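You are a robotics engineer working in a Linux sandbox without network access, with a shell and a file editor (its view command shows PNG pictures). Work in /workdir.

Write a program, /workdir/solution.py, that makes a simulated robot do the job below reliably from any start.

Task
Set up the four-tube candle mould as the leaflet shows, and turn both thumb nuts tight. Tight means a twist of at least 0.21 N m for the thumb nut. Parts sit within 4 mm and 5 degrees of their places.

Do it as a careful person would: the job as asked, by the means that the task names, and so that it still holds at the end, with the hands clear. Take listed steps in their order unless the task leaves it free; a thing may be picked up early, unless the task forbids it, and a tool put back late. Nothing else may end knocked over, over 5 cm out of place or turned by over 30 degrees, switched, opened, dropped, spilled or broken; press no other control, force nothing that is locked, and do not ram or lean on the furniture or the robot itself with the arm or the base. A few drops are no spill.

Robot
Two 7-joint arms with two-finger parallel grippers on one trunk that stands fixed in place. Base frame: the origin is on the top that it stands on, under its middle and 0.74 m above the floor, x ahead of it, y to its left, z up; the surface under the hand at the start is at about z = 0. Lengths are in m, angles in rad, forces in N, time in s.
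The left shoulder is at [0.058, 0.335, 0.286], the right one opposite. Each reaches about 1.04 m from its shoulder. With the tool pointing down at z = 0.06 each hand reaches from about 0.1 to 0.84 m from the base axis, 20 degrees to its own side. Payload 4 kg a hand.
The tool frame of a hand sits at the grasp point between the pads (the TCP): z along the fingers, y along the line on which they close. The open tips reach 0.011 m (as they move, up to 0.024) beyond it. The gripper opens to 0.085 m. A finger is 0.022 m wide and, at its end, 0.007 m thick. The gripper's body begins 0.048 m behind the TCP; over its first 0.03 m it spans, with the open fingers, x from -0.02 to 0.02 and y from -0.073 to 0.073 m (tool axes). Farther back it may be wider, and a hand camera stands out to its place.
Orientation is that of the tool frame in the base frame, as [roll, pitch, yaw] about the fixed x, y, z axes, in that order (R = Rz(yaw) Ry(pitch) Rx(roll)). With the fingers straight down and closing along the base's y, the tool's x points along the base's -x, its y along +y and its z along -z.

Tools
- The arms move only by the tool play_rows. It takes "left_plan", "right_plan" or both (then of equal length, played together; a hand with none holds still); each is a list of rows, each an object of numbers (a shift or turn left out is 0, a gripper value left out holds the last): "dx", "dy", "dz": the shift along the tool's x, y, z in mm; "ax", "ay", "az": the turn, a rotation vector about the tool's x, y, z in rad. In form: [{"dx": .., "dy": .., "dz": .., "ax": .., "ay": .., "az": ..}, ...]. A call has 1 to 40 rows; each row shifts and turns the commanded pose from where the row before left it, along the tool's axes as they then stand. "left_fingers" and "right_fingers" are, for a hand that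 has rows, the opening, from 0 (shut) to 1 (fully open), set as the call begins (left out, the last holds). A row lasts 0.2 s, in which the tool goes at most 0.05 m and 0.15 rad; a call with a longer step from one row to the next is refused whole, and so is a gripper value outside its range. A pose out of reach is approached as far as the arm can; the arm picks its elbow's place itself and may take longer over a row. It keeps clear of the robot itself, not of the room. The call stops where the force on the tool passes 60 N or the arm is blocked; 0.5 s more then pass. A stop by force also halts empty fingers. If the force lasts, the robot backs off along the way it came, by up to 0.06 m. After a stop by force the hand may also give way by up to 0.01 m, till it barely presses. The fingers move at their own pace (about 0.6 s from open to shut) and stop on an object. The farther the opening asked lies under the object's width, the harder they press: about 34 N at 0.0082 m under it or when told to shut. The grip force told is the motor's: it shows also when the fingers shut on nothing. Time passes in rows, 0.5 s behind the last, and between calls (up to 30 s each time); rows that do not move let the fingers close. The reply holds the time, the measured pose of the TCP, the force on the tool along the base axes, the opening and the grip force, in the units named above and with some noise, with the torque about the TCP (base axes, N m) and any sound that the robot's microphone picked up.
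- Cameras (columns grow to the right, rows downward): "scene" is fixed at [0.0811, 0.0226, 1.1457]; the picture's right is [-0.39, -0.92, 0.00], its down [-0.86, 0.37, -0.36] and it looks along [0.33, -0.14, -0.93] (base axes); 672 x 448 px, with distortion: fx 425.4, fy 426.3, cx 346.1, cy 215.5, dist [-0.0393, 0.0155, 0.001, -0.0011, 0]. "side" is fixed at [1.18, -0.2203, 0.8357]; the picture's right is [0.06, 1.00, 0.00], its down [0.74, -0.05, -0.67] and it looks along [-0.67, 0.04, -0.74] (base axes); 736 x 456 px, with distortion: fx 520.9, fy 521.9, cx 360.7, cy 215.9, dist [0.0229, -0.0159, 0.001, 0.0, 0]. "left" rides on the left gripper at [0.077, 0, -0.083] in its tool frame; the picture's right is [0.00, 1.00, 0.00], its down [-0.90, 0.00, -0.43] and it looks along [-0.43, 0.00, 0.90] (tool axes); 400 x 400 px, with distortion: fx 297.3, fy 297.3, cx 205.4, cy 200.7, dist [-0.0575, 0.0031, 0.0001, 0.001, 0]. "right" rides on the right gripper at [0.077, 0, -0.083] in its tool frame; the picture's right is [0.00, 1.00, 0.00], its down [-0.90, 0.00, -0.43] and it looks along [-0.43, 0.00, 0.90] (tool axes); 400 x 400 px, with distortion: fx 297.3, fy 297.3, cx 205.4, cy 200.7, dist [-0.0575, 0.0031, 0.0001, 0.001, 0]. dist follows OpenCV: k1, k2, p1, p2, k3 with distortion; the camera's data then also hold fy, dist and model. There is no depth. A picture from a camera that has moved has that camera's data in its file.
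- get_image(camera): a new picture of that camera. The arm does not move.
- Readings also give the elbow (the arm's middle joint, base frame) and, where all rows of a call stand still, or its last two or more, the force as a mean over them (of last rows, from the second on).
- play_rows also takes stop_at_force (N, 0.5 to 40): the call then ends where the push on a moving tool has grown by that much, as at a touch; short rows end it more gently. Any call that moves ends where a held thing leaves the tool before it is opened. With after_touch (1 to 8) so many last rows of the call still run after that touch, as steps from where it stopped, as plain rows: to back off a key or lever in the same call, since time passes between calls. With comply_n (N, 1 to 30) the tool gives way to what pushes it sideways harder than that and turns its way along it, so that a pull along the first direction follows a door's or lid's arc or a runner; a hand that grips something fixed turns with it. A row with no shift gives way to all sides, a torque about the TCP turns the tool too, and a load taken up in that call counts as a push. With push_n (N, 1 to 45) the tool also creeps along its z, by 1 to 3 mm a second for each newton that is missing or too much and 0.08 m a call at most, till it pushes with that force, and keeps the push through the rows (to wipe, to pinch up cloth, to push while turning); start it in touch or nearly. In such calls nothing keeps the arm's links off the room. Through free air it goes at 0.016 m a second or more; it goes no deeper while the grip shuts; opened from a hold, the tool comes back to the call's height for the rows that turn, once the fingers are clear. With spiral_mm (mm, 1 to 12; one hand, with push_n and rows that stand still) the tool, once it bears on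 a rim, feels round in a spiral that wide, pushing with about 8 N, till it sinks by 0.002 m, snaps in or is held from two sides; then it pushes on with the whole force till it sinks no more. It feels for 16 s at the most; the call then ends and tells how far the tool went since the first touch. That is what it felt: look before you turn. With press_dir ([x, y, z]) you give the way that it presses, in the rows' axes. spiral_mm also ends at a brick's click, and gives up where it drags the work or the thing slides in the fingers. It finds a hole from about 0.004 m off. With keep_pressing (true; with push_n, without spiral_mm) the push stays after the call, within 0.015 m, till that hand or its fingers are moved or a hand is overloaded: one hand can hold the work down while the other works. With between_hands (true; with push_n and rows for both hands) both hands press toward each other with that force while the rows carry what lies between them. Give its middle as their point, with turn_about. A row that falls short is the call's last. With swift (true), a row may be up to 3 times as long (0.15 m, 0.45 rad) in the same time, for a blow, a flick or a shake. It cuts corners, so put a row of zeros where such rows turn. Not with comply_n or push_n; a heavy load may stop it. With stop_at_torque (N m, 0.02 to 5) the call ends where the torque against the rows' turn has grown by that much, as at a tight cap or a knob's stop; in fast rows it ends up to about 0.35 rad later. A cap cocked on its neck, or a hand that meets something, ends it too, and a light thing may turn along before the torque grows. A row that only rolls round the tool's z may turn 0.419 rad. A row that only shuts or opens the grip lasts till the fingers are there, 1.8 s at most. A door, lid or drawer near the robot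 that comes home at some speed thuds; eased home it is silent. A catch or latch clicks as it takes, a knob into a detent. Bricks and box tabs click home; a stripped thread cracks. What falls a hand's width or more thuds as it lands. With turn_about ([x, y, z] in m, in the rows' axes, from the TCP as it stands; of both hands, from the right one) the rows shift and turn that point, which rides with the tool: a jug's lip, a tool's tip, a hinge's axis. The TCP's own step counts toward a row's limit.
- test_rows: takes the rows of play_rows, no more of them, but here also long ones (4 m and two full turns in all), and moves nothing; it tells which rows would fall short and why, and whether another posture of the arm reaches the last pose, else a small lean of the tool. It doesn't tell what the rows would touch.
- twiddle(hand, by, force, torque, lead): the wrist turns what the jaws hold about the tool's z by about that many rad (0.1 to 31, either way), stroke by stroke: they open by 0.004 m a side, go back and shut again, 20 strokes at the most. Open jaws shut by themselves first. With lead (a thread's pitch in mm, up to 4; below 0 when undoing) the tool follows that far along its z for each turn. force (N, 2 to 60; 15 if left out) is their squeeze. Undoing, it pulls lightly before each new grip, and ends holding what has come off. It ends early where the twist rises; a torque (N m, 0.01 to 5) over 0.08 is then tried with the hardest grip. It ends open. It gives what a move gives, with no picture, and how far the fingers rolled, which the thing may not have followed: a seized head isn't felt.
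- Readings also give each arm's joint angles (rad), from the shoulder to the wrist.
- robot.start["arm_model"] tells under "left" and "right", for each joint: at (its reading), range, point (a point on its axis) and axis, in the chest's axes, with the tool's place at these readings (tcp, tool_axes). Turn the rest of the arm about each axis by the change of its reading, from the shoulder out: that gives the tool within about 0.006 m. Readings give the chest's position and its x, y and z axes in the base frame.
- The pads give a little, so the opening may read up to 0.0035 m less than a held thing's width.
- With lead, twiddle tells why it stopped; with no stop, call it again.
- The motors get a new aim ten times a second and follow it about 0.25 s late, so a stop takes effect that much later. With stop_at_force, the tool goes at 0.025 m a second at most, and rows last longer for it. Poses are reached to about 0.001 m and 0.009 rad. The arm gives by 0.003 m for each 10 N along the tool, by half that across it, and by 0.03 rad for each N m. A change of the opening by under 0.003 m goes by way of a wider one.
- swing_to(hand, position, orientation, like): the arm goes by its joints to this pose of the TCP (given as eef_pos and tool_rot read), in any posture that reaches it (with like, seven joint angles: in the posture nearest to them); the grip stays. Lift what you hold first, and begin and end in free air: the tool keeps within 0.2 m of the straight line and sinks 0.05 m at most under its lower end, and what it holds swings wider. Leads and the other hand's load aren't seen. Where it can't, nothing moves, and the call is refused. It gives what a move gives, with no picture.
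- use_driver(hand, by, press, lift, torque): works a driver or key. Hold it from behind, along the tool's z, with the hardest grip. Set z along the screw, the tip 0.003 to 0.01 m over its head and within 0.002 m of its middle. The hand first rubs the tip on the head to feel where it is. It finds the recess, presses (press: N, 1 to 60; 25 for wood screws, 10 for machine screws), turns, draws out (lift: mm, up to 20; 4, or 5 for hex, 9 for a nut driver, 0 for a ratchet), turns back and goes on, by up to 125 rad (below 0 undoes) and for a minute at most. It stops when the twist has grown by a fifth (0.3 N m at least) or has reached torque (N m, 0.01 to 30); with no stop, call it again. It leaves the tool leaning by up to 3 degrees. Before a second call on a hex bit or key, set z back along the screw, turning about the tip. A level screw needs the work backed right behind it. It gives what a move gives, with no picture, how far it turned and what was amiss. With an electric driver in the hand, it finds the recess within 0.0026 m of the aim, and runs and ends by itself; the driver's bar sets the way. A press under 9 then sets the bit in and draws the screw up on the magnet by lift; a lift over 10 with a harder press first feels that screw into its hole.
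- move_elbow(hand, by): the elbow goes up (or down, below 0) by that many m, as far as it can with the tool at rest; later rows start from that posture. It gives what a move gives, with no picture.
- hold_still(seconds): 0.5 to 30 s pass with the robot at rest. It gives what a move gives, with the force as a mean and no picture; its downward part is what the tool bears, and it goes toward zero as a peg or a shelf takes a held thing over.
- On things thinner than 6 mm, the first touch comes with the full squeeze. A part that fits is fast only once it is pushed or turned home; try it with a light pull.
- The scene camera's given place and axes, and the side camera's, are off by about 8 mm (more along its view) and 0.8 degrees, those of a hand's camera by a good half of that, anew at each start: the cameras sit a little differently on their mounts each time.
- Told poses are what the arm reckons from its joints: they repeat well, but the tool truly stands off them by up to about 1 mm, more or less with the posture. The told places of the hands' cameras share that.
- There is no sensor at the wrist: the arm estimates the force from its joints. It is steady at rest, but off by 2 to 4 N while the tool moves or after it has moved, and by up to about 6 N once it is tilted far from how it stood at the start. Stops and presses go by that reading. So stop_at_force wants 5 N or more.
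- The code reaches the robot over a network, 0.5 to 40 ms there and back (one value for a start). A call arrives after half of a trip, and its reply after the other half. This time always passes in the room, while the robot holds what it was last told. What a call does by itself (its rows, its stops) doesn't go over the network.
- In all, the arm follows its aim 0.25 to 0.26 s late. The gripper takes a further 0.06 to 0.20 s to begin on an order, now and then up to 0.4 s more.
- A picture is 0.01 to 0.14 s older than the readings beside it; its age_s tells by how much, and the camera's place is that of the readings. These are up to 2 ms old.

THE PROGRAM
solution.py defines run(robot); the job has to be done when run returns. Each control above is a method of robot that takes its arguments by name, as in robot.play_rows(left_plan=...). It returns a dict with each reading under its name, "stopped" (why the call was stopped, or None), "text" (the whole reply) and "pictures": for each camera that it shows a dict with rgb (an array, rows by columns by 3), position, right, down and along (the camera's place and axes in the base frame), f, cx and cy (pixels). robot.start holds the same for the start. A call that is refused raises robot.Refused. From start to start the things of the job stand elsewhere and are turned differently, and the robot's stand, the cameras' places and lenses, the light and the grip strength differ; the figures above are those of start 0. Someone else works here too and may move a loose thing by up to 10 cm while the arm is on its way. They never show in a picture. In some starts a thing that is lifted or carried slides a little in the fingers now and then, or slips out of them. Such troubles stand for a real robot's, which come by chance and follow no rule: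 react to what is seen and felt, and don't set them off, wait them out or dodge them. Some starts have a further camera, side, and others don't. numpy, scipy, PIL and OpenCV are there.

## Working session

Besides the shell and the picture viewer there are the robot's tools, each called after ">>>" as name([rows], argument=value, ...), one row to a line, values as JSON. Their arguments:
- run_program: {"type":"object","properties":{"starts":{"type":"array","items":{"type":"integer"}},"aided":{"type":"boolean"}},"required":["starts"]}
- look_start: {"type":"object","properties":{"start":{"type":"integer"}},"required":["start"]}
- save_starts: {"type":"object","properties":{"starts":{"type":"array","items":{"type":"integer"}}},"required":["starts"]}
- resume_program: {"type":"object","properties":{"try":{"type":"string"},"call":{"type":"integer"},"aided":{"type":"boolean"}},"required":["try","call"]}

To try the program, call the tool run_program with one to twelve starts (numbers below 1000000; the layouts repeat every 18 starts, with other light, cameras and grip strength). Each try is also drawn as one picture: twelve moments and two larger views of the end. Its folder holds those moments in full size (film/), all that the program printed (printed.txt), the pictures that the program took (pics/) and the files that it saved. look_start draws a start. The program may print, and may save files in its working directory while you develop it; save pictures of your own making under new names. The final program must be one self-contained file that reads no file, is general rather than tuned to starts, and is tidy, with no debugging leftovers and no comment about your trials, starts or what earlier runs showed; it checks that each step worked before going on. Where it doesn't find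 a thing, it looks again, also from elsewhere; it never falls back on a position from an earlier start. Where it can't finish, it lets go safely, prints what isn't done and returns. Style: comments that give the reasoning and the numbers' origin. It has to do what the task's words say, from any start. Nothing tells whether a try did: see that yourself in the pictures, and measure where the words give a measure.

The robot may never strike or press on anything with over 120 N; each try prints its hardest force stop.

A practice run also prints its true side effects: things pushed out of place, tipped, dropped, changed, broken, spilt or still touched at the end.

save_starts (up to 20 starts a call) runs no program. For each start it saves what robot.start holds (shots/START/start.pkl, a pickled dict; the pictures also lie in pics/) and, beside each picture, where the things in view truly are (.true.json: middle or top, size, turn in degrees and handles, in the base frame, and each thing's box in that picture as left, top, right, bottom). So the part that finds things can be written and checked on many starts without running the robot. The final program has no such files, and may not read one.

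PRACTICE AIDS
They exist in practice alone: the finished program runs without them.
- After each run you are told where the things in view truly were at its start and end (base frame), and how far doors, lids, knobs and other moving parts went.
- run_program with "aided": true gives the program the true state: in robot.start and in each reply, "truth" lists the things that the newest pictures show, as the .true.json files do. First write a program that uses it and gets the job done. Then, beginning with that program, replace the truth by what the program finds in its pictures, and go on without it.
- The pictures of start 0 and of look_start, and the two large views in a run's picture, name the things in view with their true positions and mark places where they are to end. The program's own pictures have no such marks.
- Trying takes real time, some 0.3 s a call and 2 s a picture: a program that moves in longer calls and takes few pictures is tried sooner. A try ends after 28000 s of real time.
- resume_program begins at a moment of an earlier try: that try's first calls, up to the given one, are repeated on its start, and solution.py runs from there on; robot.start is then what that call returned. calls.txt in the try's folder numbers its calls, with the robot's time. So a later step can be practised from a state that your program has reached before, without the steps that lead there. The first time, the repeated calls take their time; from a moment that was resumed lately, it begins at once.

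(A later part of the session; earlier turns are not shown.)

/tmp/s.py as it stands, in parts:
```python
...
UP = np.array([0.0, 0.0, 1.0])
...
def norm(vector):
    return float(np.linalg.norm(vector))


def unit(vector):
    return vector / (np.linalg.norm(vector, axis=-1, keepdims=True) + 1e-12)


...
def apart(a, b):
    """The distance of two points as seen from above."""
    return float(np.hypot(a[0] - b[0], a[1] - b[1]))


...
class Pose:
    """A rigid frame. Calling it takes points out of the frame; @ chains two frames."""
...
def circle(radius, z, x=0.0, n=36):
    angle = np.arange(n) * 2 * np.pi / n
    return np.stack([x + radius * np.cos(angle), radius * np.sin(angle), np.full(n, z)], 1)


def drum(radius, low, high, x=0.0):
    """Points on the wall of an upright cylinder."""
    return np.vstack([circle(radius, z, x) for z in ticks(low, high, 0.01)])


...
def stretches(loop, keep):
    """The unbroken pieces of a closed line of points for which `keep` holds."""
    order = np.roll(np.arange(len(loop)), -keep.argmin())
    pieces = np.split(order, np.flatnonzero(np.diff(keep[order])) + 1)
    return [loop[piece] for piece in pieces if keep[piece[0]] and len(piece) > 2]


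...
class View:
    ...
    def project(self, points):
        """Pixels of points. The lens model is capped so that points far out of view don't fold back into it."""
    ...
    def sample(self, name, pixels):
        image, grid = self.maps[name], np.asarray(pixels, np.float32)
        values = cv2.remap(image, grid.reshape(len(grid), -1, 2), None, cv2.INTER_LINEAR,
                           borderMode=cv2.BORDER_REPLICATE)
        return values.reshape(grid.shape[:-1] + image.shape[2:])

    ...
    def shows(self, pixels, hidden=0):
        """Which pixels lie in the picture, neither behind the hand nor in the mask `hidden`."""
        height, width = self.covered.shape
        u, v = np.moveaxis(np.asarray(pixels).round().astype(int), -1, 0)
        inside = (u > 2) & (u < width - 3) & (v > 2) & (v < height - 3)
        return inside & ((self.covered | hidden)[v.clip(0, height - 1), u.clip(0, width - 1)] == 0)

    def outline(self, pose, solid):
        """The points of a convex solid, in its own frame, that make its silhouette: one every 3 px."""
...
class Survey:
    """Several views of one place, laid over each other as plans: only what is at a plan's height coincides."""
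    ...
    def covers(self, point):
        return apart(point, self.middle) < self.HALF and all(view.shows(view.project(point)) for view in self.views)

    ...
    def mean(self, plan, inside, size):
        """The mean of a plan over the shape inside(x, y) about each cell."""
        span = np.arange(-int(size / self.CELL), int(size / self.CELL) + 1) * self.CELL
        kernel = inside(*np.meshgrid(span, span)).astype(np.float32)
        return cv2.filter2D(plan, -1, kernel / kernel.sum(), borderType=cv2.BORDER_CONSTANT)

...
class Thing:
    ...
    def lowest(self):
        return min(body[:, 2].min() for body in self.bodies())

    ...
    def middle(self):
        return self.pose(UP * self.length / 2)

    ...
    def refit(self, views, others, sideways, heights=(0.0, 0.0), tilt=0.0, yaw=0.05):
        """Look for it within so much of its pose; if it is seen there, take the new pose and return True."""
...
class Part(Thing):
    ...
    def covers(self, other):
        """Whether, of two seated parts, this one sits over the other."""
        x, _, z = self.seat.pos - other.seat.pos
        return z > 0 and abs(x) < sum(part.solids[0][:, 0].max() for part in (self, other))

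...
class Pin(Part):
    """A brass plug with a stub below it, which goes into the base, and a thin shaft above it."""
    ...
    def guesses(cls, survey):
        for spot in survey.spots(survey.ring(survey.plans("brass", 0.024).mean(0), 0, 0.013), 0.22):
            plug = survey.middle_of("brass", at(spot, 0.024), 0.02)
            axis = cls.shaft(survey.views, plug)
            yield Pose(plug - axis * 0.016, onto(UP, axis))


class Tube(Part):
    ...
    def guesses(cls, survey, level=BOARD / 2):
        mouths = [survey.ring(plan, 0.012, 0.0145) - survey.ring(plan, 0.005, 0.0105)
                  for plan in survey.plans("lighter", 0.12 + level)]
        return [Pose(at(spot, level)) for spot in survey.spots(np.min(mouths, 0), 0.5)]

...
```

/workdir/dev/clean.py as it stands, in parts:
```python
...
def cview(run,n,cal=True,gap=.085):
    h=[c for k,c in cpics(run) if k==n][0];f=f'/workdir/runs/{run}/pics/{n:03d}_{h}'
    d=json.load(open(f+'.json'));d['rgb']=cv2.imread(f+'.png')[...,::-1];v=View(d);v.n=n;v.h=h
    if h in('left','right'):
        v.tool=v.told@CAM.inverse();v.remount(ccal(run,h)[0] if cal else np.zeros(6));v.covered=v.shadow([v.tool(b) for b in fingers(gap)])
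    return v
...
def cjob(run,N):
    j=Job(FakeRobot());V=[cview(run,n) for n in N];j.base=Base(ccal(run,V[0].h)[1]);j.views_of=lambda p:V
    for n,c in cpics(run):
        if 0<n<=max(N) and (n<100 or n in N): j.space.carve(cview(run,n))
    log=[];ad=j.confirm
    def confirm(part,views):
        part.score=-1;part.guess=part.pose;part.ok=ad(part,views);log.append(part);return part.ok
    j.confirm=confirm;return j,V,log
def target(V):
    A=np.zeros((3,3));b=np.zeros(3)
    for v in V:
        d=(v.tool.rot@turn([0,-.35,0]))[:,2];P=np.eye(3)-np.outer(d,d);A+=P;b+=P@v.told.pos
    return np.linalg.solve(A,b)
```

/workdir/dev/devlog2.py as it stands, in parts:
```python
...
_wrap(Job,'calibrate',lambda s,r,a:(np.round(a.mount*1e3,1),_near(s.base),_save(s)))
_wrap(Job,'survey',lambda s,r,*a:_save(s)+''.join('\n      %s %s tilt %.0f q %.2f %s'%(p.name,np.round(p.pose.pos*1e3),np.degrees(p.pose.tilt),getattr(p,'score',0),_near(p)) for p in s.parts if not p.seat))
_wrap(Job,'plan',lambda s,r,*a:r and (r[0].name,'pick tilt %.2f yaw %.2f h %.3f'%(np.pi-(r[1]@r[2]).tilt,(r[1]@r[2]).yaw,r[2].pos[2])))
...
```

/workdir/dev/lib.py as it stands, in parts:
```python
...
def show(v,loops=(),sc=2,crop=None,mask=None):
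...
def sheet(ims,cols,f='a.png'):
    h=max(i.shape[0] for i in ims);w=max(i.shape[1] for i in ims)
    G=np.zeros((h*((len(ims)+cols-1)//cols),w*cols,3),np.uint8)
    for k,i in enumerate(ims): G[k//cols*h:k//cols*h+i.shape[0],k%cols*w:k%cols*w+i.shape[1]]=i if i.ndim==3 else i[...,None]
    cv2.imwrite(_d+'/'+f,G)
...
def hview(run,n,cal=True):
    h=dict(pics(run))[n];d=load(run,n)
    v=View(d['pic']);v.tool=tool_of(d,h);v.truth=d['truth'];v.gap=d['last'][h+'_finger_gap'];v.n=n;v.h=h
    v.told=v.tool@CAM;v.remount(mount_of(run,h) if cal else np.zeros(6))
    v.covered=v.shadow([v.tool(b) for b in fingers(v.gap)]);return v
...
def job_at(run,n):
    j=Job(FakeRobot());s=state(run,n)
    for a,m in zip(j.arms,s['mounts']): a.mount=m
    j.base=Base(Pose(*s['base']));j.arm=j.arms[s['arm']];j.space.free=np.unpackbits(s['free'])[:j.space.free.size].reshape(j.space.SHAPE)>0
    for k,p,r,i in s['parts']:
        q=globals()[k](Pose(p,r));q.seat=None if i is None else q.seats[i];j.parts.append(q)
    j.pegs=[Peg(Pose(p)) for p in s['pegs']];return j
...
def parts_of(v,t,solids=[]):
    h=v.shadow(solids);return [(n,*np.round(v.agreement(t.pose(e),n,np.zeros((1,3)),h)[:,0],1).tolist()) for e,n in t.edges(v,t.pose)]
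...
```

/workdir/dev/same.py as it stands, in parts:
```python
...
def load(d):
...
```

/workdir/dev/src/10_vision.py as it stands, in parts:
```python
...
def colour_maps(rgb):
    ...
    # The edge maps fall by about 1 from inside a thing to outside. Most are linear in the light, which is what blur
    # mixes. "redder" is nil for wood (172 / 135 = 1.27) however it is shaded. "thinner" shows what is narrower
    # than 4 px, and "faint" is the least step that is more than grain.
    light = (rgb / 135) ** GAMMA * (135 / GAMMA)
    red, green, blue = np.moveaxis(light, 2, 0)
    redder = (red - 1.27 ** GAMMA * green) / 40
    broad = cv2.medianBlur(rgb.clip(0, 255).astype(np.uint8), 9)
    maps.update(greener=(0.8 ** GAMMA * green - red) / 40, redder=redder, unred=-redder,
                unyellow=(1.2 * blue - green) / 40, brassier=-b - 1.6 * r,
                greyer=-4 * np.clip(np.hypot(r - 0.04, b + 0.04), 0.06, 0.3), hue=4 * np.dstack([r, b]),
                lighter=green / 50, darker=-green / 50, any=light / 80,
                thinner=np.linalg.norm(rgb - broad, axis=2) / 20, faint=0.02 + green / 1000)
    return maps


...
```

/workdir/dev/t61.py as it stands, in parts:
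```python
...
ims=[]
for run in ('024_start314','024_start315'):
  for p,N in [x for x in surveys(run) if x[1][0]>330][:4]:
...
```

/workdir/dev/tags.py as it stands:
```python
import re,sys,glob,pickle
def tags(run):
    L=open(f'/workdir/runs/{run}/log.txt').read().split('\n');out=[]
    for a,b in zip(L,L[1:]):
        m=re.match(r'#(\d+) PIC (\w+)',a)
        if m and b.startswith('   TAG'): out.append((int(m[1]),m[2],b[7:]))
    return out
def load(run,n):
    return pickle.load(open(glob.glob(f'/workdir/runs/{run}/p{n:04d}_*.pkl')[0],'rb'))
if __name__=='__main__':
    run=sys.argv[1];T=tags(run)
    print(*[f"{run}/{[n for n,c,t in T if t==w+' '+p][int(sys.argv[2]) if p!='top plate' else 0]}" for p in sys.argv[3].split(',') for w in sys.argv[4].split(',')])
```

```bash
cd /workdir/runs/036_start1016; sed -n 2500,2660p log.txt | grep -v "^      .*tilt 0 q" | sed -e "s/  */ /g; s/ q \[.*\]//; s/stopped in row [0-9]* ([a-z]* hand)/STOP/; s/: the force on the tool changed.*//" | grep -v -e "FIT confirm \(wick\|tube\|spacer\|thumb\)" -e track_base | cut -c1-210 | head -90
```

```text
>> install top plate 
>> plan top plate 
<< plan cpu 0.2 ('right', 'pick tilt 0.05 yaw 0.66 h 0.016')
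>> fetch right top plate 
#982 [1665] swing r {} p [325.3 171.7 219.1] r [3.093 0. 0.658] F [-0.2 0.1 -0.8] M [-0.13 0.02 0.06] g 85.2 0.1
#983 [1666] play_ r {'right_fingers': 0.847, 'n': 3} p [325.3 171.6 219.2] r [3.093 0. 0.658] F [-0.1 0.7 -1.1] M [-0.22 0.05 0.03] g 72.0 0.1
#984 PIC right
 FIT fetch top plate q 0.98 at [325.7 170.8 22.1] d [ 0.1 -0.3 -0. ] tilt 2.8 err [-0.5 0.2 1.1] ttilt 0.0 dyaw -0.40
#985 [1668] play_ r {'n': 7} p [325.2 171.4 70. ] r [3.091 0. 0.658] F [-0.3 -0.2 -1.1] M [-0.12 -0.14 0.01] g 72.0 0.0
#986 PIC right
 FIT fetch top plate q 0.90 at [326.4 171.4 22.1] d [ 0.6 0.6 -0. ] tilt 2.8 err [0.1 0.7 1.1] ttilt 0.0 dyaw -0.52
#987 [1669] play_ r {'n': 2} p [325.8 172.4 69.8] r [3.093 0. 0.658] F [-1. 0.7 -1.5] M [-0.31 -0.28 0.01] g 72.4 0.1
#988 [1671] play_ r {'stop_at_force': 7, 'n': 7} p [326.4 171.6 37.8] r [3.093 0. 0.656] F [-0.1 0.1 0.4] M [-0.1 0.04 0.12] g 72.0 0.1
#989 [1673] play_ r {'right_fingers': 0.0, 'n': 3} p [326.2 171.9 38. ] r [3.093 0. 0.658] F [-0.3 -0.3 0.6] M [-0.13 0.01 0.15] g 52.4 21.7
#990 [1673] play_ r {'n': 1} p [326.2 171.9 38. ] r [3.093 0. 0.658] F [-0.1 -0.1 0.2] M [-0.09 -0.04 0.15] g 52.4 21.8
#991 [1675] play_ r {'n': 5} p [326.5 171.8 63.1] r [3.093 0. 0.658] F [-0.9 0.3 -2.4] M [-0.2 -0.18 0.16] g 52.4 21.7
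#992 [1677] play_ r {'n': 7} p [326.4 171.8 219.2] r [3.093 0. 0.658] F [ 0. 0.4 -2.6] M [-0.02 0. -0.05] g 52.4 22.3
>> insert right top plate 
#993 PIC right
 FIT refit_held top plate q 0.87 at [326.2 170.8 202.4] d [-0.5 -0.3 -0.9] tilt 0.2 err [ 0.2 -0.2 0.4] ttilt 0.0 dyaw -0.30
#994 [1680] swing r {} p [548.3 43.7 219.1] r [ 3.098 0.003 -0.822] F [-0.4 0.8 -1.9] M [-0.26 -0.03 -0.01] g 52.4 21.1
#995 PIC right
 FIT refit_held top plate q 0.87 at [547.3 43.9 202.3] d [-0. -0. -0.] tilt 0.2 err [ 0.3 -0.1 0.3] ttilt 0.0 dyaw -0.10
 FIT take_aim row of tubes q 0.84 at [546.4 43. -0. ] d [-0.4 -0.6 -0. ] tilt 0.0 
#996 [1681] play_ r {'n': 1} p [547.8 42.9 218.5] r [ 3.098 0.004 -0.831] F [-0.5 0.1 -2.7] M [-0.08 -0.11 -0.04] g 52.4 21.6
#997 [1683] play_ r {'stop_at_force': 7, 'n': 6} p [547.8 42.6 190.8] r [ 3.098 0.004 -0.831] F [-0.5 0.4 -2.4] M [-0.08 -0.15 0. ] g 52.4 21.9
#998 PIC right
 FIT refit_held top plate q 0.85 at [546.8 42.9 173.9] d [-0. 0. -0.1] tilt 0.3 err [-0.2 -0.2 -0.1] ttilt 0.0 dyaw 0.39
 FIT take_aim row of tubes q 0.85 at [546.3 43.6 0. ] d [-0.1 0.6 0. ] tilt 0.0 
#999 [1684] play_ r {'n': 1} p [547.7 42.6 190.9] r [ 3.098 0.004 -0.831] F [-0.5 0. -2.8] M [-0.01 -0.13 0.02] g 52.4 21.9
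#1000 [1686] play_ r {'stop_at_force': 12, 'n': 10} p [547.6 43.3 158.9] r [ 3.107 -0.002 -0.826] F [-0.5 0.2 -1.4] M [-0.07 -0.19 0.24] g 52.0 21.3 STOP
#1001 [1687] play_ r {'n': 1} p [547.5 43.2 166.7] r [ 3.098 -0.002 -0.825] F [-0.9 0.1 -3. ] M [-0.18 -0.07 0.09] g 52.0 21.3
#1002 PIC right
 FIT refit_held top plate q 0.75 at [544.7 44.7 141.4] d [-1.8 1.4 -8.4] tilt 2.2 err [-0.9 1.8 -2.6] ttilt 2.0 dyaw -0.29
 FIT take_aim row of tubes q 0.83 at [546.4 43.3 0. ] d [ 0.1 -0.3 0. ] tilt 0.0 
#1003 [1688] play_ r {'n': 1} p [547.5 42.4 166.7] r [ 3.116 -0.021 -0.828] F [-1.2 0.5 -2.6] M [-0.03 -0.07 0.04] g 52.0 21.0
#1004 [1689] play_ r {'stop_at_force': 12, 'n': 4} p [547.5 42.1 164.4] r [ 3.113 -0.02 -0.826] F [-1.1 1.2 -2.3] M [-0.18 0.02 0.07] g 52.0 21.6 STOP
#1005 [1691] play_ r {'right_fingers': 0.776, 'n': 3} p [548.2 41.8 164.2] r [ 3.115 -0.028 -0.826] F [-0.8 -0.3 0.1] M [-0.14 -0.15 0.02] g 66.8 0.1
#1006 [1693] play_ r {'n': 7} p [547.7 41.9 219.5] r [ 3.115 -0.028 -0.826] F [-0.3 0.6 -1.1] M [-0.12 -0.09 0.09] g 66.8 0.1
>> inspect top plate 
#1007 [1697] swing r {} p [463.2 80.3 346.4] r [ 2.884 -0.337 0.745] F [-2.4 0.3 -0.9] M [-0.16 -0.46 -0.18] g 66.8 0.1
#1008 [1698] play_ r {'right_fingers': 1.0, 'n': 3} p [463.3 80.3 346.4] r [ 2.884 -0.337 0.744] F [-2.5 0.4 -1.3] M [-0.18 -0.48 -0.17] g 84.8 0.0
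#1009 PIC right
#1010 [1700] swing r {} p [565.9 57.6 358.2] r [ 3.14 -0.152 0.651] F [-1.1 -0.5 -0.8] M [ 0. -0.16 0.11] g 84.8 0.1
#1011 PIC right
#1012 [1703] swing r {} p [560.4 -46.6 346.4] r [-2.887 -0.344 0.567] F [-1.7 -0.7 -1.3] M [-0.05 -0.11 -0.05] g 84.8 0.1
#1013 PIC right
 FIT confirm top plate q 0.97 at [546.8 42.6 143. ] d [ 0.3 -1. 7. ] tilt 0.0 err [0.8 0.6 1. ] ttilt 3.0 dyaw -0.37
!! TROUBLE install the top plate does not sit in its place
>> recover top plate 
>> let_go
#1014 [1704] play_ r {'right_fingers': 1.0, 'n': 3} p [560.6 -46.9 346. ] r [-2.887 -0.344 0.567] F [-1.4 -0.9 -1.1] M [-0.03 -0.1 -0.04] g 84.8 0.0
>> survey [0.547 0.043 0.152]
#1015 [1708] swing r {} p [464. 79.2 346.2] r [ 2.883 -0.339 0.743] F [-1.9 0.4 -0.8] M [-0.06 -0.47 -0.09] g 84.8 0.2
#1016 PIC right
#1017 [1710] swing r {} p [566.2 57. 357.8] r [-3.14 -0.15 0.649] F [-0.8 0.2 -0.3] M [-0.15 -0.1 0.06] g 84.8 0.1
#1018 PIC right
#1019 [1713] swing r {} p [561. -47.4 346.3] r [-2.885 -0.339 0.566] F [-1.3 -0.4 -0.7] M [0.02 0.08 0.1 ] g 84.8 0.1
#1020 PIC right
 FIT confirm top plate q 0.97 at [546.8 42.7 142.7] d [-0. -1. 6.7] tilt 0.0 err [0.8 0.7 0.7] ttilt 3.0 dyaw -0.41
 FIT confirm top plate q 0.97 at [546.8 43. 142.4] d [-1. 0.8 -7.6] tilt 2.0 err [0.5 0.8 0.4] ttilt 3.0 dyaw -0.40
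 FIT confirm top plate q 0.96 at [546.9 42.8 142.4] d [ 1.9 3.5 -9.9] tilt 2.7 err [0.6 0.5 0.4] ttilt 3.0 dyaw -0.41
 FIT confirm top plate q 0.96 at [546.7 42.6 148.4] d [ 1. 2.6 -12.3] tilt 177.1 err [ 1. 0.9 -11.6] ttilt 3.0 dyaw -0.41
 FIT confirm top plate q 0.97 at [546.6 42.9 148.4] d [ -2.1 -0.2 -13.5] tilt 178.0 err [ 0.9 1. -11.6] ttilt 3.0 dyaw -0.40
 FIT confirm top plate q 0.96 at [546.7 42.6 148.4] d [ -4.9 -3.3 -11.4] tilt 177.4 err [ 1. 0.9 -11.6] ttilt 3.0 dyaw -0.41
 FIT confirm top plate q 0.96 at [546.9 42.8 142.4] d [-4. -2.5 -8.9] tilt 2.8 err [0.5 0.5 0.4] ttilt 3.0 dyaw -0.41
<< survey cpu 9.5 
#1021 [1725] swing r {} p [463.6 80.4 346.7] r [ 2.883 -0.337 0.745] F [-2.2 -0.6 -1.1] M [ 0.01 -0.46 -0.15] g 84.8 0.0
#1022 PIC right
#1023 [1728] swing r {} p [566.2 57.8 357.2] r [-3.142 -0.148 0.66 ] F [-0.6 -0.9 -0.5] M [ 0.14 -0.14 -0.05] g 84.8 0.0
#1024 PIC right
#1025 [1730] swing r {} p [561.3 -46.8 346.5] r [-2.889 -0.341 0.563] F [-0.4 -0.8 0.2] M [ 0.04 0.06 -0.02] g 84.8 0.0
#1026 PIC right
>> inspect tube 
#1027 [1734] swing r {} p [443.7 97. 346.2] r [ 2.89 -0.337 0.787] F [-0.9 -0.1 0.2] M [ 0. -0.31 -0.2 ] g 84.8 0.1
#1028 PIC right
#1029 [1736] swing r {} p [546.5 80. 357.8] r [-3.141 -0.151 0.7 ] F [-0.7 1. 1.1] M [-0.4 -0.19 -0.18] g 84.8 0.1
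#1030 PIC right
#1031 [1739] swing r {} p [546.2 -25. 346.4] r [-2.89 -0.337 0.614] F [-1.6 -0.2 -0.1] M [-0.07 -0.03 -0.17] g 84.8 0.2
#1032 PIC right
>> inspect spacer sleeve 
#1033 [1742] swing r {} p [505.8 44. 346.3] r [ 2.885 -0.342 0.647] F [-0.9 0.5 -0.7] M [-0.23 -0.3 -0.09] g 84.8 0.0
#1034 PIC right
#1035 [1745] swing r {} p [606.7 12.1 357.4] r [-3.14 -0.146 0.562] F [-1.1 -0.1 -0.5] M [-0.04 -0.12 0.12] g 84.8 0.1
#1036 PIC right
#1037 [1748] swing r {} p [590.8 -91.5 346.6] r [-2.885 -0.337 0.474] F [-0.7 -0.4 -0.1] M [ 0.11 0.24 -0.08] g 84.8 0.0
#1038 PIC right
>> inspect spacer sleeve 
#1039 [1751] swing r {} p [421.1 116.1 346.5] r [ 2.885 -0.342 0.838] F [-1.4 -0.6 -0.5] M [ 0.11 -0.37 -0.02] g 84.8 0.0
#1040 PIC right
```

```bash
cd /workdir/dev; cat > t82.py <<'EOF'
# scores of all non-upright pin candidates
from clean import *
import lib
C=pickle.load(open('pins.pkl','rb'));rs=np.random.RandomState(0);out=[]
seen={};sel=[]
for c in C:
    if c[3]:
        k=(c[0],*np.round(np.array(c[3][0][0])*100));seen[k]=seen.get(k,0)+1
        if seen[k]<=3: sel.append(c)
    elif rs.rand()<.09: sel.append(c)
sel+=[('037_start510',None,N,[([.537,-.219,.013],101)]) for N in ((113,115,117),(120,122,124),(144,146,148),(150,153,155))]
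part=int(sys.argv[1])
for run,p,N,T in sel[part::2]:
    if p is None: j,V,_=cjob(run,N);p=target(V)
    else: j=job_at(run,N[0]);j.parts=[q for q in j.parts if q.seat];V=[hview(run,n) for n in N]
    S=Survey(V,p);hit=set()
    for g in Pin.guesses(S):
        q=Pin(g)
        if g.tilt<.15 or not S.covers(q.middle()): continue
        d=[norm(q.middle()-t[0]) for t in T];ok=min(d,default=1)<.014
        if ok: hit.add(int(np.argmin(d)))
        out.append((run,p,N,ok,g.pos,g.rot,T[int(np.argmin(d))] if ok else None))
    for k,t in enumerate(T):
        if k not in hit and S.covers(np.array(t[0])): print('no guess',run,N,np.round(t[0],3),round(t[1]),round(apart(p,t[0]),2))
pickle.dump(out,open(f'pins{part}.pkl','wb'));print(len(out),sum(o[3] for o in out))
EOF
export OMP_NUM_THREADS=1; time (python t82.py 0 & python t82.py 1; wait)
```

```text
no guess 025_start301 [358, 360, 362] [ 0.47 -0.02  0.08] 13 0.03
no guess 025_start303 [872, 874, 876] [0.38 0.01 0.08] 12 0.06
no guess 025_start307 [435, 437, 439] [ 0.5  -0.13  0.08] 20 0.06
no guess 025_start312 [1072, 1074, 1076] [ 0.41 -0.    0.08] 15 0.03
no guess 025_start312 [1788, 1790, 1792] [ 0.38 -0.06  0.08] 24 0.11
no guess 025_start312 [1830, 1832, 1834] [ 0.38 -0.06  0.08] 24 0.08
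no guess 025_start316 [607, 609, 611] [0.4  0.   0.08] 20 0.03
no guess 036_start1002 [648, 650, 652] [ 0.44 -0.03  0.08] 11 0.06
no guess 036_start1011 [369, 371, 373] [0.51 0.03 0.08] 15 0.06
no guess 036_start1016 [860, 862, 864] [ 0.57 -0.01  0.08] 13 0.06
no guess 036_start1025 [606, 608, 610] [ 0.46 -0.02  0.08] 13 0.03
64 20
no guess 024_start314 [361, 363, 365] [0.58 0.03 0.08] 20 0.19
no guess 025_start301 [340, 342, 344] [ 0.47 -0.02  0.08] 13 0.03
no guess 025_start303 [890, 892, 894] [0.38 0.01 0.08] 12 0.06
no guess 025_start307 [453, 455, 457] [ 0.5  -0.13  0.08] 20 0.06
no guess 025_start312 [1090, 1092, 1094] [ 0.41 -0.    0.08] 15 0.03
no guess 025_start312 [1812, 1814, 1816] [ 0.38 -0.06  0.08] 24 0.08
no guess 025_start316 [625, 627, 629] [0.4  0.   0.08] 20 0.03
no guess 036_start1002 [630, 632, 634] [ 0.44 -0.03  0.08] 11 0.06
no guess 036_start1011 [387, 389, 391] [0.51 0.03 0.08] 15 0.06
no guess 036_start1016 [878, 880, 882] [ 0.57 -0.01  0.08] 13 0.06
no guess 036_start1025 [588, 590, 592] [ 0.46 -0.02  0.08] 13 0.03
72 26
real	1m6.189s
user	1m43.629s
sys	0m3.392s
```

```bash
cd /workdir/dev; cat > t83.py <<'EOF'
from clean import *
O=sum((pickle.load(open(f'pins{k}.pkl','rb')) for k in (0,1)),[]);R=[]
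for run,p,N,ok,pos,rot,T in O[int(sys.argv[1])::2]:
    if run[:3]=='037': j,V,_=cjob(run,N)
    else: j=job_at(run,N[0]);j.parts=[q for q in j.parts if q.seat];V=[hview(run,n) for n in N]
    q=Pin(Pose(pos,rot));acc=j.confirm(q,V)
    r=Pin(Pose(pos,rot));r.__class__=type('P',(Pin,),{'least':0.0});r.refit(V,[],.006,(-.01,.009),.2)
    e=[[round(a/max(b,1),2) for n,a,b in parts_of(v,r)] for v in V]
    print(int(ok),'%.2f'%q.score,int(acc),run[:3]+run[9:],N[0],'tilt %.0f'%np.degrees(r.pose.tilt),('err %.0f/%.0f'%(norm(Pin(Pose(pos,rot)).middle()-T[0])*1e3,norm(r.middle()-T[0])*1e3) if ok else np.round(r.pose(UP*.016),2)),str(e).replace(' ',''))
EOF
export OMP_NUM_THREADS=1; (python t83.py 0 > /tmp/a & python t83.py 1 >/tmp/b; wait); cat /tmp/a /tmp/b | sort -k1,1 -k2,2n > /tmp/c; grep "^0" /tmp/c | tail -14;  grep "^1" /tmp/c
```

```text
0 0.40 1 0361025 398 tilt 101 [0.09 0.19 0.02] [[0.56,0.27],[0.65,0.33],[0.72,0.4]]
0 0.41 1 025314 546 tilt 94 [ 0.39 -0.07  0.01] [[0.34,0.37],[0.49,0.48],[0.61,0.45]]
0 0.42 1 025314 327 tilt 96 [0.09 0.18 0.01] [[0.69,0.47],[0.82,0.21],[0.65,0.3]]
0 0.43 1 025314 327 tilt 96 [0.09 0.18 0.01] [[0.7,0.47],[0.83,0.23],[0.62,0.3]]
0 0.43 1 025314 491 tilt 98 [ 0.39 -0.07  0.01] [[0.41,0.52],[0.37,0.54],[0.6,0.31]]
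0 0.43 1 0361016 226 tilt 96 [ 0.39 -0.07  0.01] [[0.5,0.47],[0.4,0.52],[0.45,0.38]]
0 0.44 1 0361016 860 tilt 97 [ 0.39 -0.07  0.01] [[0.47,0.5],[0.5,0.48],[0.5,0.38]]
0 0.45 1 023314 375 tilt 98 [ 0.39 -0.07  0.01] [[0.57,0.41],[0.51,0.57],[0.39,0.44]]
0 0.46 1 023314 375 tilt 96 [ 0.39 -0.07  0.01] [[0.5,0.45],[0.5,0.56],[0.33,0.49]]
0 0.47 1 025314 225 tilt 97 [ 0.39 -0.07  0.01] [[0.43,0.52],[0.49,0.54],[0.5,0.42]]
0 0.47 1 025314 243 tilt 99 [ 0.39 -0.07  0.01] [[0.38,0.58],[0.5,0.48],[0.5,0.45]]
0 0.48 1 0351006 677 tilt 94 [ 0.32 -0.1   0.01] [[0.49,0.79],[-0.0,0.82],[0.52,0.8]]
0 0.80 1 025314 340 tilt 23 [ 0.58 -0.    0.03] [[0.8,0.87],[0.88,0.71],[0.88,0.74]]
0 0.89 1 0351038 180 tilt 5 [0.52 0.03 0.02] [[0.02],[0.07],[0.05]]
1 0.17 0 024315 373 tilt 90 err 11/18 [[-0.1,0.69],[-0.23,0.66],[0.17,0.94]]
1 0.20 0 024315 386 tilt 101 err 10/8 [[0.02,0.46],[-0.23,-0.06],[0.18,0.94]]
1 0.21 0 025314 491 tilt 96 err 1/8 [[0.18,0.29],[0.26,0.48],[-0.02,0.71]]
1 0.25 0 037510 144 tilt 101 err 4/1 [[0.12,0.5],[0.25,0.24],[0.2,0.49]]
1 0.29 0 037510 150 tilt 101 err 5/2 [[0.22,0.57],[0.18,0.33],[0.18,0.63]]
1 0.30 0 025314 546 tilt 98 err 6/0 [[0.67,0.05],[0.6,0.48],[0.3,0.67]]
1 0.32 0 025312 85 tilt 102 err 3/4 [[0.25,0.63],[0.15,0.44],[0.23,0.71]]
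1 0.32 0 025314 528 tilt 101 err 1/2 [[0.5,0.41],[0.06,0.61],[0.05,0.74]]
1 0.32 0 037510 113 tilt 98 err 3/3 [[0.17,0.33],[0.38,0.23],[0.31,0.63]]
1 0.34 0 025312 327 tilt 33 err 7/9 [[-0.13,0.16],[0.15,0.46],[-0.01,0.37]]
1 0.35 0 0361016 267 tilt 24 err 10/6 [[0.22,0.22],[0.21,0.58],[0.05,0.4]]
1 0.35 0 037510 120 tilt 100 err 6/1 [[0.26,0.51],[0.27,0.37],[0.33,0.56]]
1 0.38 1 023317 107 tilt 98 err 2/2 [[0.07,0.75],[0.28,0.82],[0.36,0.67]]
1 0.42 1 025312 168 tilt 101 err 3/1 [[0.54,0.84],[0.31,0.3],[0.8,0.42]]
1 0.49 1 023312 85 tilt 100 err 3/3 [[0.52,0.6],[0.45,0.71],[0.26,0.64]]
1 0.51 1 0361011 225 tilt 23 err 3/2 [[0.88,0.17],[0.8,0.59],[0.79,0.82]]
1 0.53 1 025303 228 tilt 21 err 1/1 [[0.7,0.78],[0.87,0.69],[0.87,0.23]]
1 0.53 1 0351038 180 tilt 96 err 3/4 [[0.52,0.58],[0.45,0.58],[0.5,0.65]]
1 0.54 1 0351020 86 tilt 102 err 1/1 [[0.29,0.79],[0.48,0.82],[0.53,0.69]]
1 0.55 1 0351067 61 tilt 104 err 2/1 [[0.6,0.67],[0.55,0.73],[0.52,0.48]]
1 0.56 1 025303 272 tilt 20 err 1/1 [[0.91,0.68],[0.92,0.83],[0.83,0.0]]
1 0.57 1 025303 246 tilt 21 err 1/1 [[0.7,0.74],[0.85,0.67],[0.87,0.31]]
1 0.57 1 025316 271 tilt 21 err 2/1 [[0.92,0.78],[0.79,0.68],[0.86,0.02]]
1 0.57 1 0361011 243 tilt 24 err 2/1 [[0.87,0.23],[0.79,0.55],[0.79,0.85]]
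1 0.57 1 0361025 265 tilt 21 err 2/1 [[0.83,0.78],[0.8,0.34],[0.87,0.25]]
1 0.58 1 0361016 226 tilt 21 err 1/1 [[0.72,0.69],[0.88,0.78],[0.94,0.36]]
1 0.60 1 0361002 276 tilt 23 err 1/1 [[0.86,0.63],[0.8,0.47],[0.75,0.81]]
1 0.62 1 025312 285 tilt 25 err 2/2 [[0.9,0.43],[0.69,0.5],[0.83,0.84]]
1 0.62 1 025312 285 tilt 25 err 8/2 [[0.9,0.42],[0.67,0.5],[0.81,0.83]]
1 0.62 1 0361016 267 tilt 21 err 1/1 [[0.94,0.76],[0.9,0.72],[0.87,0.15]]
1 0.63 1 0361002 298 tilt 25 err 1/1 [[0.81,0.35],[0.76,0.49],[0.84,0.83]]
1 0.63 1 0361002 298 tilt 25 err 8/1 [[0.81,0.33],[0.73,0.49],[0.85,0.83]]
1 0.65 1 025312 327 tilt 25 err 3/4 [[0.88,0.45],[0.81,0.53],[0.88,0.7]]
1 0.65 1 0361025 243 tilt 24 err 2/1 [[0.85,0.8],[0.86,0.77],[0.82,0.38]]
1 0.66 1 0361016 244 tilt 21 err 1/2 [[0.8,0.79],[0.9,0.81],[0.92,0.48]]
1 0.67 1 025312 303 tilt 31 err 9/10 [[-0.14,0.12],[0.07,0.51],[-0.02,0.4]]
1 0.67 1 0361011 265 tilt 23 err 4/2 [[0.9,0.33],[0.78,0.61],[0.81,0.82]]
1 0.68 1 025314 269 tilt 23 err 2/1 [[0.91,0.75],[0.86,0.83],[0.94,0.27]]
1 0.69 1 025307 229 tilt 15 err 1/3 [[0.89,0.39],[0.43,0.41],[0.88,0.72]]
1 0.69 1 025314 225 tilt 23 err 2/1 [[0.73,0.84],[0.86,0.83],[0.92,0.42]]
1 0.69 1 0361002 258 tilt 22 err 1/2 [[0.85,0.7],[0.84,0.5],[0.81,0.83]]
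1 0.70 1 0361025 225 tilt 24 err 0/2 [[0.88,0.8],[0.91,0.7],[0.82,0.53]]
1 0.71 1 025312 303 tilt 25 err 4/3 [[0.89,0.49],[0.67,0.61],[0.83,0.85]]
1 0.73 1 025316 229 tilt 21 err 2/1 [[0.92,0.81],[0.75,0.69],[0.86,0.17]]
1 0.74 1 025314 243 tilt 23 err 1/1 [[0.83,0.77],[0.94,0.8],[0.95,0.55]]
1 0.83 1 025316 247 tilt 21 err 1/1 [[0.9,0.82],[0.67,0.61],[0.88,0.37]]
```

```bash
cd /workdir/dev; cat > t84.py <<'EOF'
from clean import *
O=sum((pickle.load(open(f'pins{k}.pkl','rb')) for k in (0,1)),[]);R=[];ims=[]
def ridges(V,pose):
    out=[]
    for view in V:
        pixels=view.project(pose(UP*np.linspace(.036,.136,20)[:,None]))[None]
        across=unit(pixels[:,-1:]-pixels[:,:1])[...,::-1]*[-2.5,2.5]
        l,r=[view.sample('any',pixels)-view.sample('any',pixels+s) for s in (across,-across)]
        out.append((np.sqrt(np.clip((l*r).sum(2),0,.09))*view.shows(pixels))[0])
    return np.array(out)
keep=[]
for run,p,N,ok,pos,rot,T in O:
    if Pose(pos,rot).tilt<1: continue
    if run[:3]=='037': V=[cview(run,n) for n in N]
    else: V=[hview(run,n) for n in N]
    r=Pin(Pose(pos,rot));r.__class__=type('P',(Pin,),{'least':0.0});g=ridges(V,r.pose);r.refit(V,[],.006,(-.01,.009),.2);h=ridges(V,r.pose)
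    near=[t['name'][:6] for t in V[0].truth or [] if apart(t['centre'],r.pose(UP*.016))<.025] if run[:3]!='037' else []
    br=np.mean([v.sample('brass',v.project(r.pose(r.plug*[.5,.5,1]))).mean() for v in V])
    R.append((int(ok),round(r.score,2),run[:3]+run[9:],N[0],'guess %.3f fit %.3f q25 %.3f brass %.2f'%(np.prod(g.mean(1))**(1/3),np.prod(h.mean(1))**(1/3),np.percentile(h.mean(0),20),br),'low %.0f'%(r.lowest()*1e3),near))
    if ok and len(ims)<16:
        v=V[0];ims.append(show(v,[r.pose(v.outline(r.pose,r.plug)),r.pose(v.outline(r.pose,r.solids[2]))[::2]],7,(v.project(r.pose(UP*.016)),20)))
for r in sorted(R):
    if r[0] or r[1]>.15: print(*r)
sheet(ims,5)
EOF
export OMP_NUM_THREADS=1; python t84.py
```

```text
0 0.16 023313 616 guess 0.094 fit 0.075 q25 0.000 brass 0.85 low -4 ['thumb ']
0 0.16 024312 916 guess 0.079 fit 0.105 q25 0.013 brass 0.98 low -1 ['thumb ']
0 0.16 025312 285 guess 0.096 fit 0.081 q25 0.000 brass 0.99 low -5 ['thumb ']
0 0.16 0361011 243 guess 0.124 fit 0.114 q25 0.098 brass 0.18 low -6 []
0 0.17 024312 807 guess 0.105 fit 0.082 q25 0.005 brass 0.98 low 4 ['thumb ']
0 0.17 024312 898 guess 0.100 fit 0.088 q25 0.000 brass 0.99 low 0 ['thumb ']
0 0.19 0351006 866 guess 0.137 fit 0.272 q25 0.200 brass 0.25 low -8 []
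0 0.2 025312 566 guess 0.139 fit 0.131 q25 0.009 brass 0.99 low -4 ['thumb ']
0 0.21 025312 1812 guess 0.111 fit 0.115 q25 0.004 brass 1.00 low -4 ['thumb ']
0 0.21 0361002 347 guess 0.086 fit 0.098 q25 0.000 brass 0.99 low -18 ['thumb ']
0 0.22 025312 1830 guess 0.107 fit 0.110 q25 0.000 brass 1.00 low -5 ['thumb ']
0 0.23 025312 1788 guess 0.116 fit 0.126 q25 0.004 brass 1.00 low -2 ['thumb ']
0 0.24 025312 1830 guess 0.118 fit 0.113 q25 0.000 brass 0.99 low -5 ['thumb ']
0 0.24 0361002 347 guess 0.102 fit 0.099 q25 0.000 brass 1.00 low -20 ['thumb ']
0 0.25 025312 659 guess 0.138 fit 0.131 q25 0.009 brass 0.97 low 0 ['thumb ']
0 0.25 025312 1788 guess 0.090 fit 0.127 q25 0.006 brass 1.00 low -1 ['thumb ']
0 0.26 0361002 30 guess 0.100 fit 0.103 q25 0.003 brass 1.00 low -22 ['thumb ']
0 0.31 0351006 866 guess 0.115 fit 0.294 q25 0.300 brass 0.23 low -9 []
0 0.35 0361016 244 guess 0.107 fit 0.105 q25 0.033 brass 1.00 low -8 ['thumb ']
0 0.36 0361016 501 guess 0.114 fit 0.127 q25 0.060 brass 1.00 low -5 ['thumb ']
0 0.38 025314 327 guess 0.115 fit 0.135 q25 0.083 brass 1.00 low -5 ['thumb ']
0 0.38 0361016 226 guess 0.106 fit 0.111 q25 0.019 brass 0.99 low -8 ['thumb ']
0 0.38 0361016 244 guess 0.109 fit 0.107 q25 0.018 brass 1.00 low -8 ['thumb ']
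0 0.38 0361016 244 guess 0.117 fit 0.116 q25 0.076 brass 1.00 low -6 ['thumb ']
0 0.39 023314 750 guess 0.099 fit 0.132 q25 0.098 brass 0.98 low -8 ['thumb ']
0 0.39 023314 750 guess 0.131 fit 0.130 q25 0.096 brass 0.98 low -9 ['thumb ']
0 0.39 023314 750 guess 0.134 fit 0.133 q25 0.106 brass 0.98 low -7 ['thumb ']
0 0.39 0361025 398 guess 0.103 fit 0.131 q25 0.077 brass 0.97 low -10 ['thumb ']
0 0.4 025314 491 guess 0.109 fit 0.090 q25 0.017 brass 1.00 low -10 ['thumb ']
0 0.4 0361016 878 guess 0.114 fit 0.119 q25 0.070 brass 1.00 low -7 ['thumb ']
0 0.4 0361025 398 guess 0.112 fit 0.134 q25 0.081 brass 0.97 low -10 ['thumb ']
0 0.41 025314 546 guess 0.094 fit 0.097 q25 0.015 brass 1.00 low -4 ['thumb ']
0 0.42 025314 327 guess 0.095 fit 0.130 q25 0.077 brass 1.00 low -4 ['thumb ']
0 0.43 025314 327 guess 0.103 fit 0.130 q25 0.076 brass 1.00 low -3 ['thumb ']
0 0.43 025314 491 guess 0.113 fit 0.112 q25 0.068 brass 0.99 low -13 ['thumb ']
0 0.43 0361016 226 guess 0.113 fit 0.118 q25 0.076 brass 0.99 low -10 ['thumb ']
0 0.44 0361016 860 guess 0.120 fit 0.115 q25 0.063 brass 0.99 low -11 ['thumb ']
0 0.45 023314 375 guess 0.102 fit 0.107 q25 0.059 brass 1.00 low -11 ['thumb ']
0 0.46 023314 375 guess 0.104 fit 0.111 q25 0.062 brass 1.00 low -8 ['thumb ']
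0 0.47 025314 225 guess 0.118 fit 0.124 q25 0.087 brass 1.00 low -10 ['thumb ']
0 0.47 025314 243 guess 0.120 fit 0.121 q25 0.079 brass 0.99 low -15 ['thumb ']
0 0.48 0351006 677 guess 0.132 fit 0.272 q25 0.266 brass 0.97 low -4 ['thumb ']
1 0.09 024315 386 guess 0.149 fit 0.163 q25 0.148 brass 0.35 low -0 []
1 0.13 024315 373 guess 0.194 fit 0.253 q25 0.245 brass 0.23 low -17 []
1 0.24 025314 491 guess 0.216 fit 0.221 q25 0.138 brass 0.63 low 6 []
1 0.25 037510 144 guess 0.110 fit 0.123 q25 0.074 brass 0.89 low -3 []
1 0.29 037510 150 guess 0.158 fit 0.210 q25 0.134 brass 0.90 low -1 []
1 0.32 025312 85 guess 0.224 fit 0.207 q25 0.182 brass 0.87 low 0 []
1 0.32 025314 528 guess 0.234 fit 0.260 q25 0.200 brass 0.86 low 6 []
1 0.32 037510 113 guess 0.106 fit 0.121 q25 0.090 brass 0.91 low -2 []
1 0.35 037510 120 guess 0.167 fit 0.213 q25 0.140 brass 0.90 low -0 []
1 0.37 025314 546 guess 0.190 fit 0.174 q25 0.100 brass 0.90 low 12 []
1 0.38 023317 107 guess 0.232 fit 0.239 q25 0.218 brass 0.81 low 3 []
1 0.42 025312 168 guess 0.221 fit 0.158 q25 0.100 brass 0.94 low -2 []
1 0.49 023312 85 guess 0.217 fit 0.237 q25 0.191 brass 0.83 low -4 []
1 0.53 0351038 180 guess 0.248 fit 0.240 q25 0.200 brass 0.92 low -4 []
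1 0.54 0351020 86 guess 0.261 fit 0.260 q25 0.228 brass 0.96 low 3 []
1 0.55 0351067 61 guess 0.178 fit 0.188 q25 0.163 brass 0.94 low -1 []
```

View /workdir/dev/a.png

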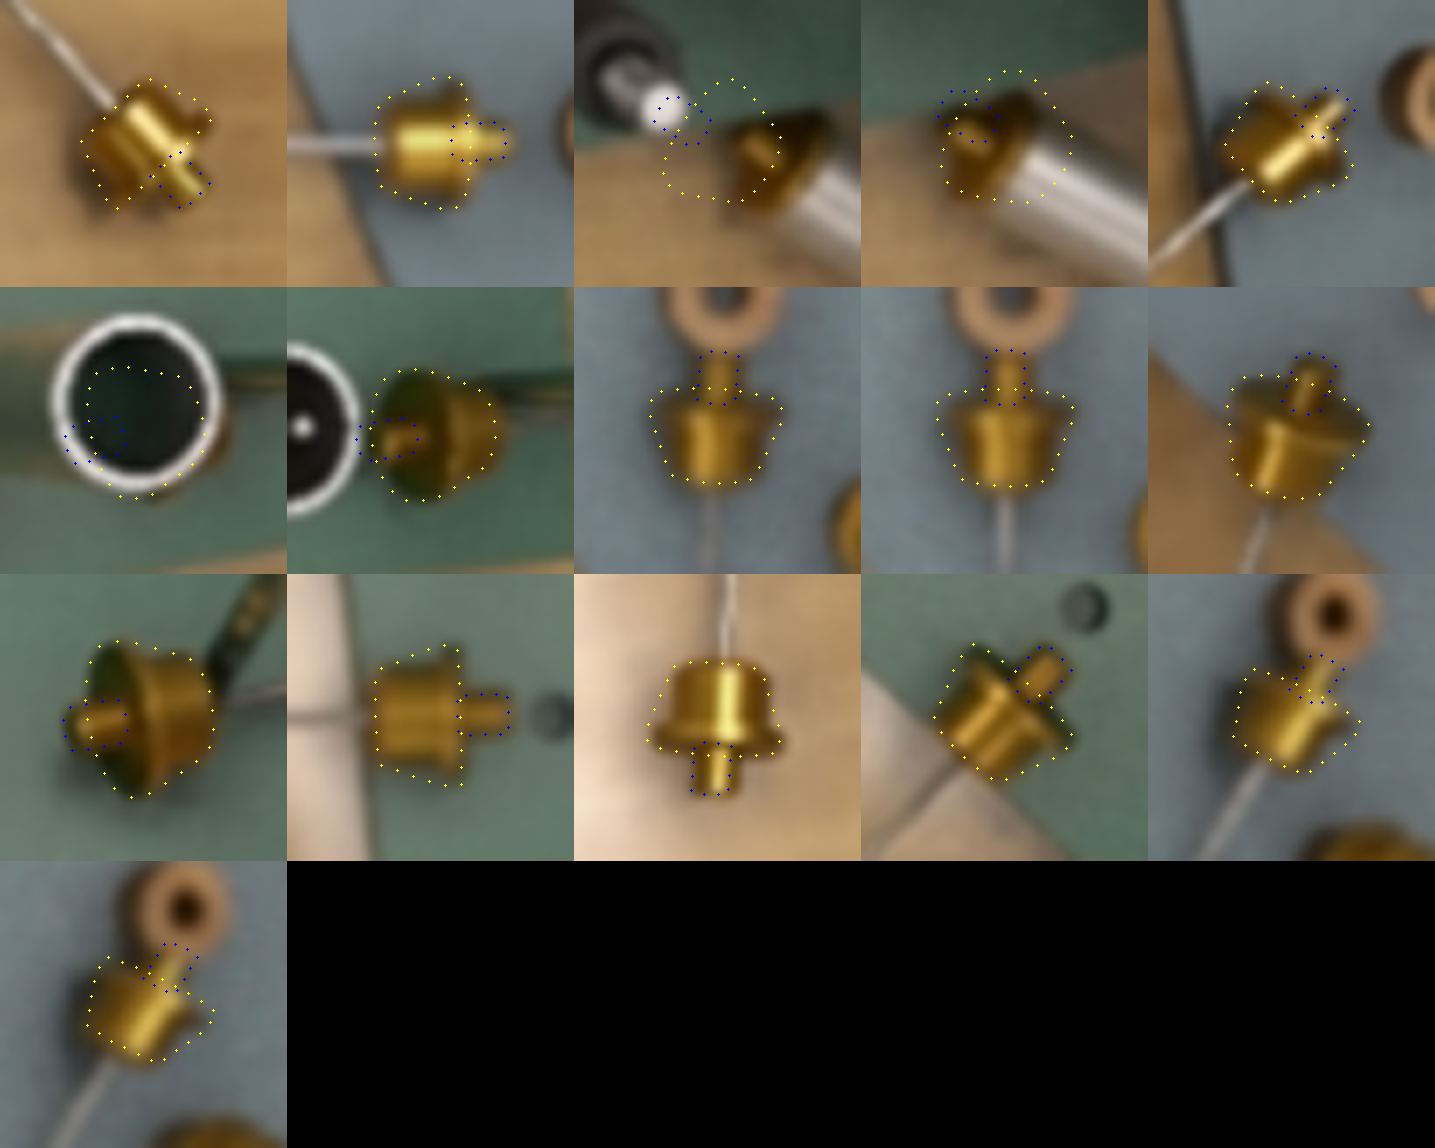

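```bash
cd /workdir/dev; cat > t85.py <<'EOF'
from clean import *
O=sum((pickle.load(open(f'pins{k}.pkl','rb')) for k in (0,1)),[])
CONE=np.vstack([circle(.0108,.014),circle(.0095,.026)]);FL=drum(.0141,.010,.014);STUB=drum(.004,0,.01)
def stepped(view,pose):
    S=[CONE,FL,STUB];H=[cv2.convexHull(view.project(pose(s)).astype(np.float32)) for s in S];out=[]
    for k,s in enumerate(S):
        o=view.outline(pose,s);px=view.project(pose(o))
        keep=np.array([all(cv2.pointPolygonTest(h,tuple(map(float,u)),True)<-.5 for i,h in enumerate(H) if i!=k) for u in px])
        out+=stretches(o,keep)
    return out
def variant(shape,m,sm,sr):
    class P(Pin):
        least=0.0
        def edges(s,view,pose):
            E=[view.outline(pose,s.plug)] if shape=='hull' else stepped(view,pose)
            return [(e,m) for e in E]+[(view.outline(pose,drum(sr,.026,.144)),sm)]
    return P
VAR=[('hull','brassier','thinner',.0016),('hull','any','thinner',.0016),('step','any','thinner',.0016),('step','brassier','thinner',.0016),('step','brass','thinner',.0016),('step','hue','thinner',.0016),('step','brassier','any',.0022),('step','brassier','thinner',.0022)][int(sys.argv[1])::2]
R={v:[[],[],[]] for v in VAR}
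for run,p,N,ok,pos,rot,T in O:
    if Pose(pos,rot).tilt<1 or run=='024_start315': continue
    V=[(cview if run[:3]=='037' else hview)(run,n) for n in N]
    oth=[] if run[:3]=='037' else [q for q in job_at(run,N[0]).parts if q.seat and apart(q.middle(),Pin(Pose(pos,rot)).middle())>.02]
    for v in VAR:
        r=variant(*v)(Pose(pos,rot));r.refit(V,oth,.006,(-.01,.009),.2);R[v][int(ok)].append(r.score)
        if ok: R[v][2].append(norm(r.middle()-T[0])*1e3)
for v,(f,t,e) in R.items(): print(v,'\n  false',np.sort(f)[-8:],'med %.2f'%np.median(f),'\n  true',np.array(t),'\n  err',np.round(e).astype(int))
EOF
export OMP_NUM_THREADS=1; (python t85.py 0 > /tmp/a & python t85.py 1 >/tmp/b; wait); cat /tmp/a /tmp/b
```

```text
('hull', 'brassier', 'thinner', 0.0016) 
  false [0.43 0.43 0.44 0.45 0.46 0.47 0.47 0.48] med 0.23 
  true [0.49 0.38 0.32 0.21 0.3  0.32 0.25 0.42 0.32 0.54 0.53 0.55 0.35 0.29] 
  err [3 2 4 6 1 3 1 1 2 1 4 1 1 2]
('step', 'any', 'thinner', 0.0016) 
  false [0.39 0.39 0.4  0.41 0.42 0.42 0.43 0.43] med 0.28 
  true [0.53 0.71 0.62 0.41 0.43 0.45 0.42 0.55 0.61 0.71 0.59 0.61 0.5  0.5 ] 
  err [2 2 3 5 2 2 2 1 1 1 4 2 1 1]
('step', 'brass', 'thinner', 0.0016) 
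  false [0.39 0.39 0.39 0.4  0.4  0.41 0.41 0.43] med 0.22 
  true [0.64 0.64 0.58 0.28 0.29 0.45 0.42 0.59 0.53 0.68 0.66 0.61 0.54 0.5 ] 
  err [2 2 3 3 2 3 3 3 1 1 4 2 1 1]
('step', 'brassier', 'any', 0.0022) 
  false [0.4  0.41 0.43 0.43 0.43 0.45 0.45 0.48] med 0.26 
  true [0.69 0.55 0.57 0.36 0.62 0.41 0.46 0.65 0.5  0.47 0.59 0.67 0.46 0.51] 
  err [3 1 3 3 2 2 4 2 2 2 5 2 3 2]
('hull', 'any', 'thinner', 0.0016) 
  false [0.5  0.5  0.5  0.51 0.53 0.55 0.56 0.57] med 0.23 
  true [0.6  0.65 0.55 0.38 0.38 0.42 0.4  0.46 0.54 0.65 0.58 0.56 0.44 0.44] 
  err [2 2 4 4 2 5 2 1 1 1 4 2 1 1]
('step', 'brassier', 'thinner', 0.0016) 
  false [0.37 0.37 0.37 0.38 0.4  0.4  0.4  0.41] med 0.21 
  true [0.61 0.56 0.51 0.25 0.35 0.39 0.39 0.53 0.46 0.54 0.66 0.63 0.46 0.43] 
  err [2 2 3 5 1 4 2 2 2 1 3 2 1 1]
('step', 'hue', 'thinner', 0.0016) 
  false [0.43 0.43 0.43 0.43 0.45 0.46 0.48 0.5 ] med 0.24 
  true [0.66 0.77 0.64 0.39 0.46 0.47 0.49 0.62 0.61 0.79 0.66 0.66 0.55 0.56] 
  err [2 2 3 4 1 3 2 2 1 1 3 2 2 1]
('step', 'brassier', 'thinner', 0.0022) 
  false [0.38 0.38 0.39 0.4  0.4  0.42 0.43 0.44] med 0.23 
  true [0.64 0.57 0.55 0.28 0.39 0.39 0.33 0.62 0.47 0.55 0.71 0.62 0.42 0.4 ] 
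  err [2 2 3 6 1 3 2 2 2 1 4 1 1 1]
```

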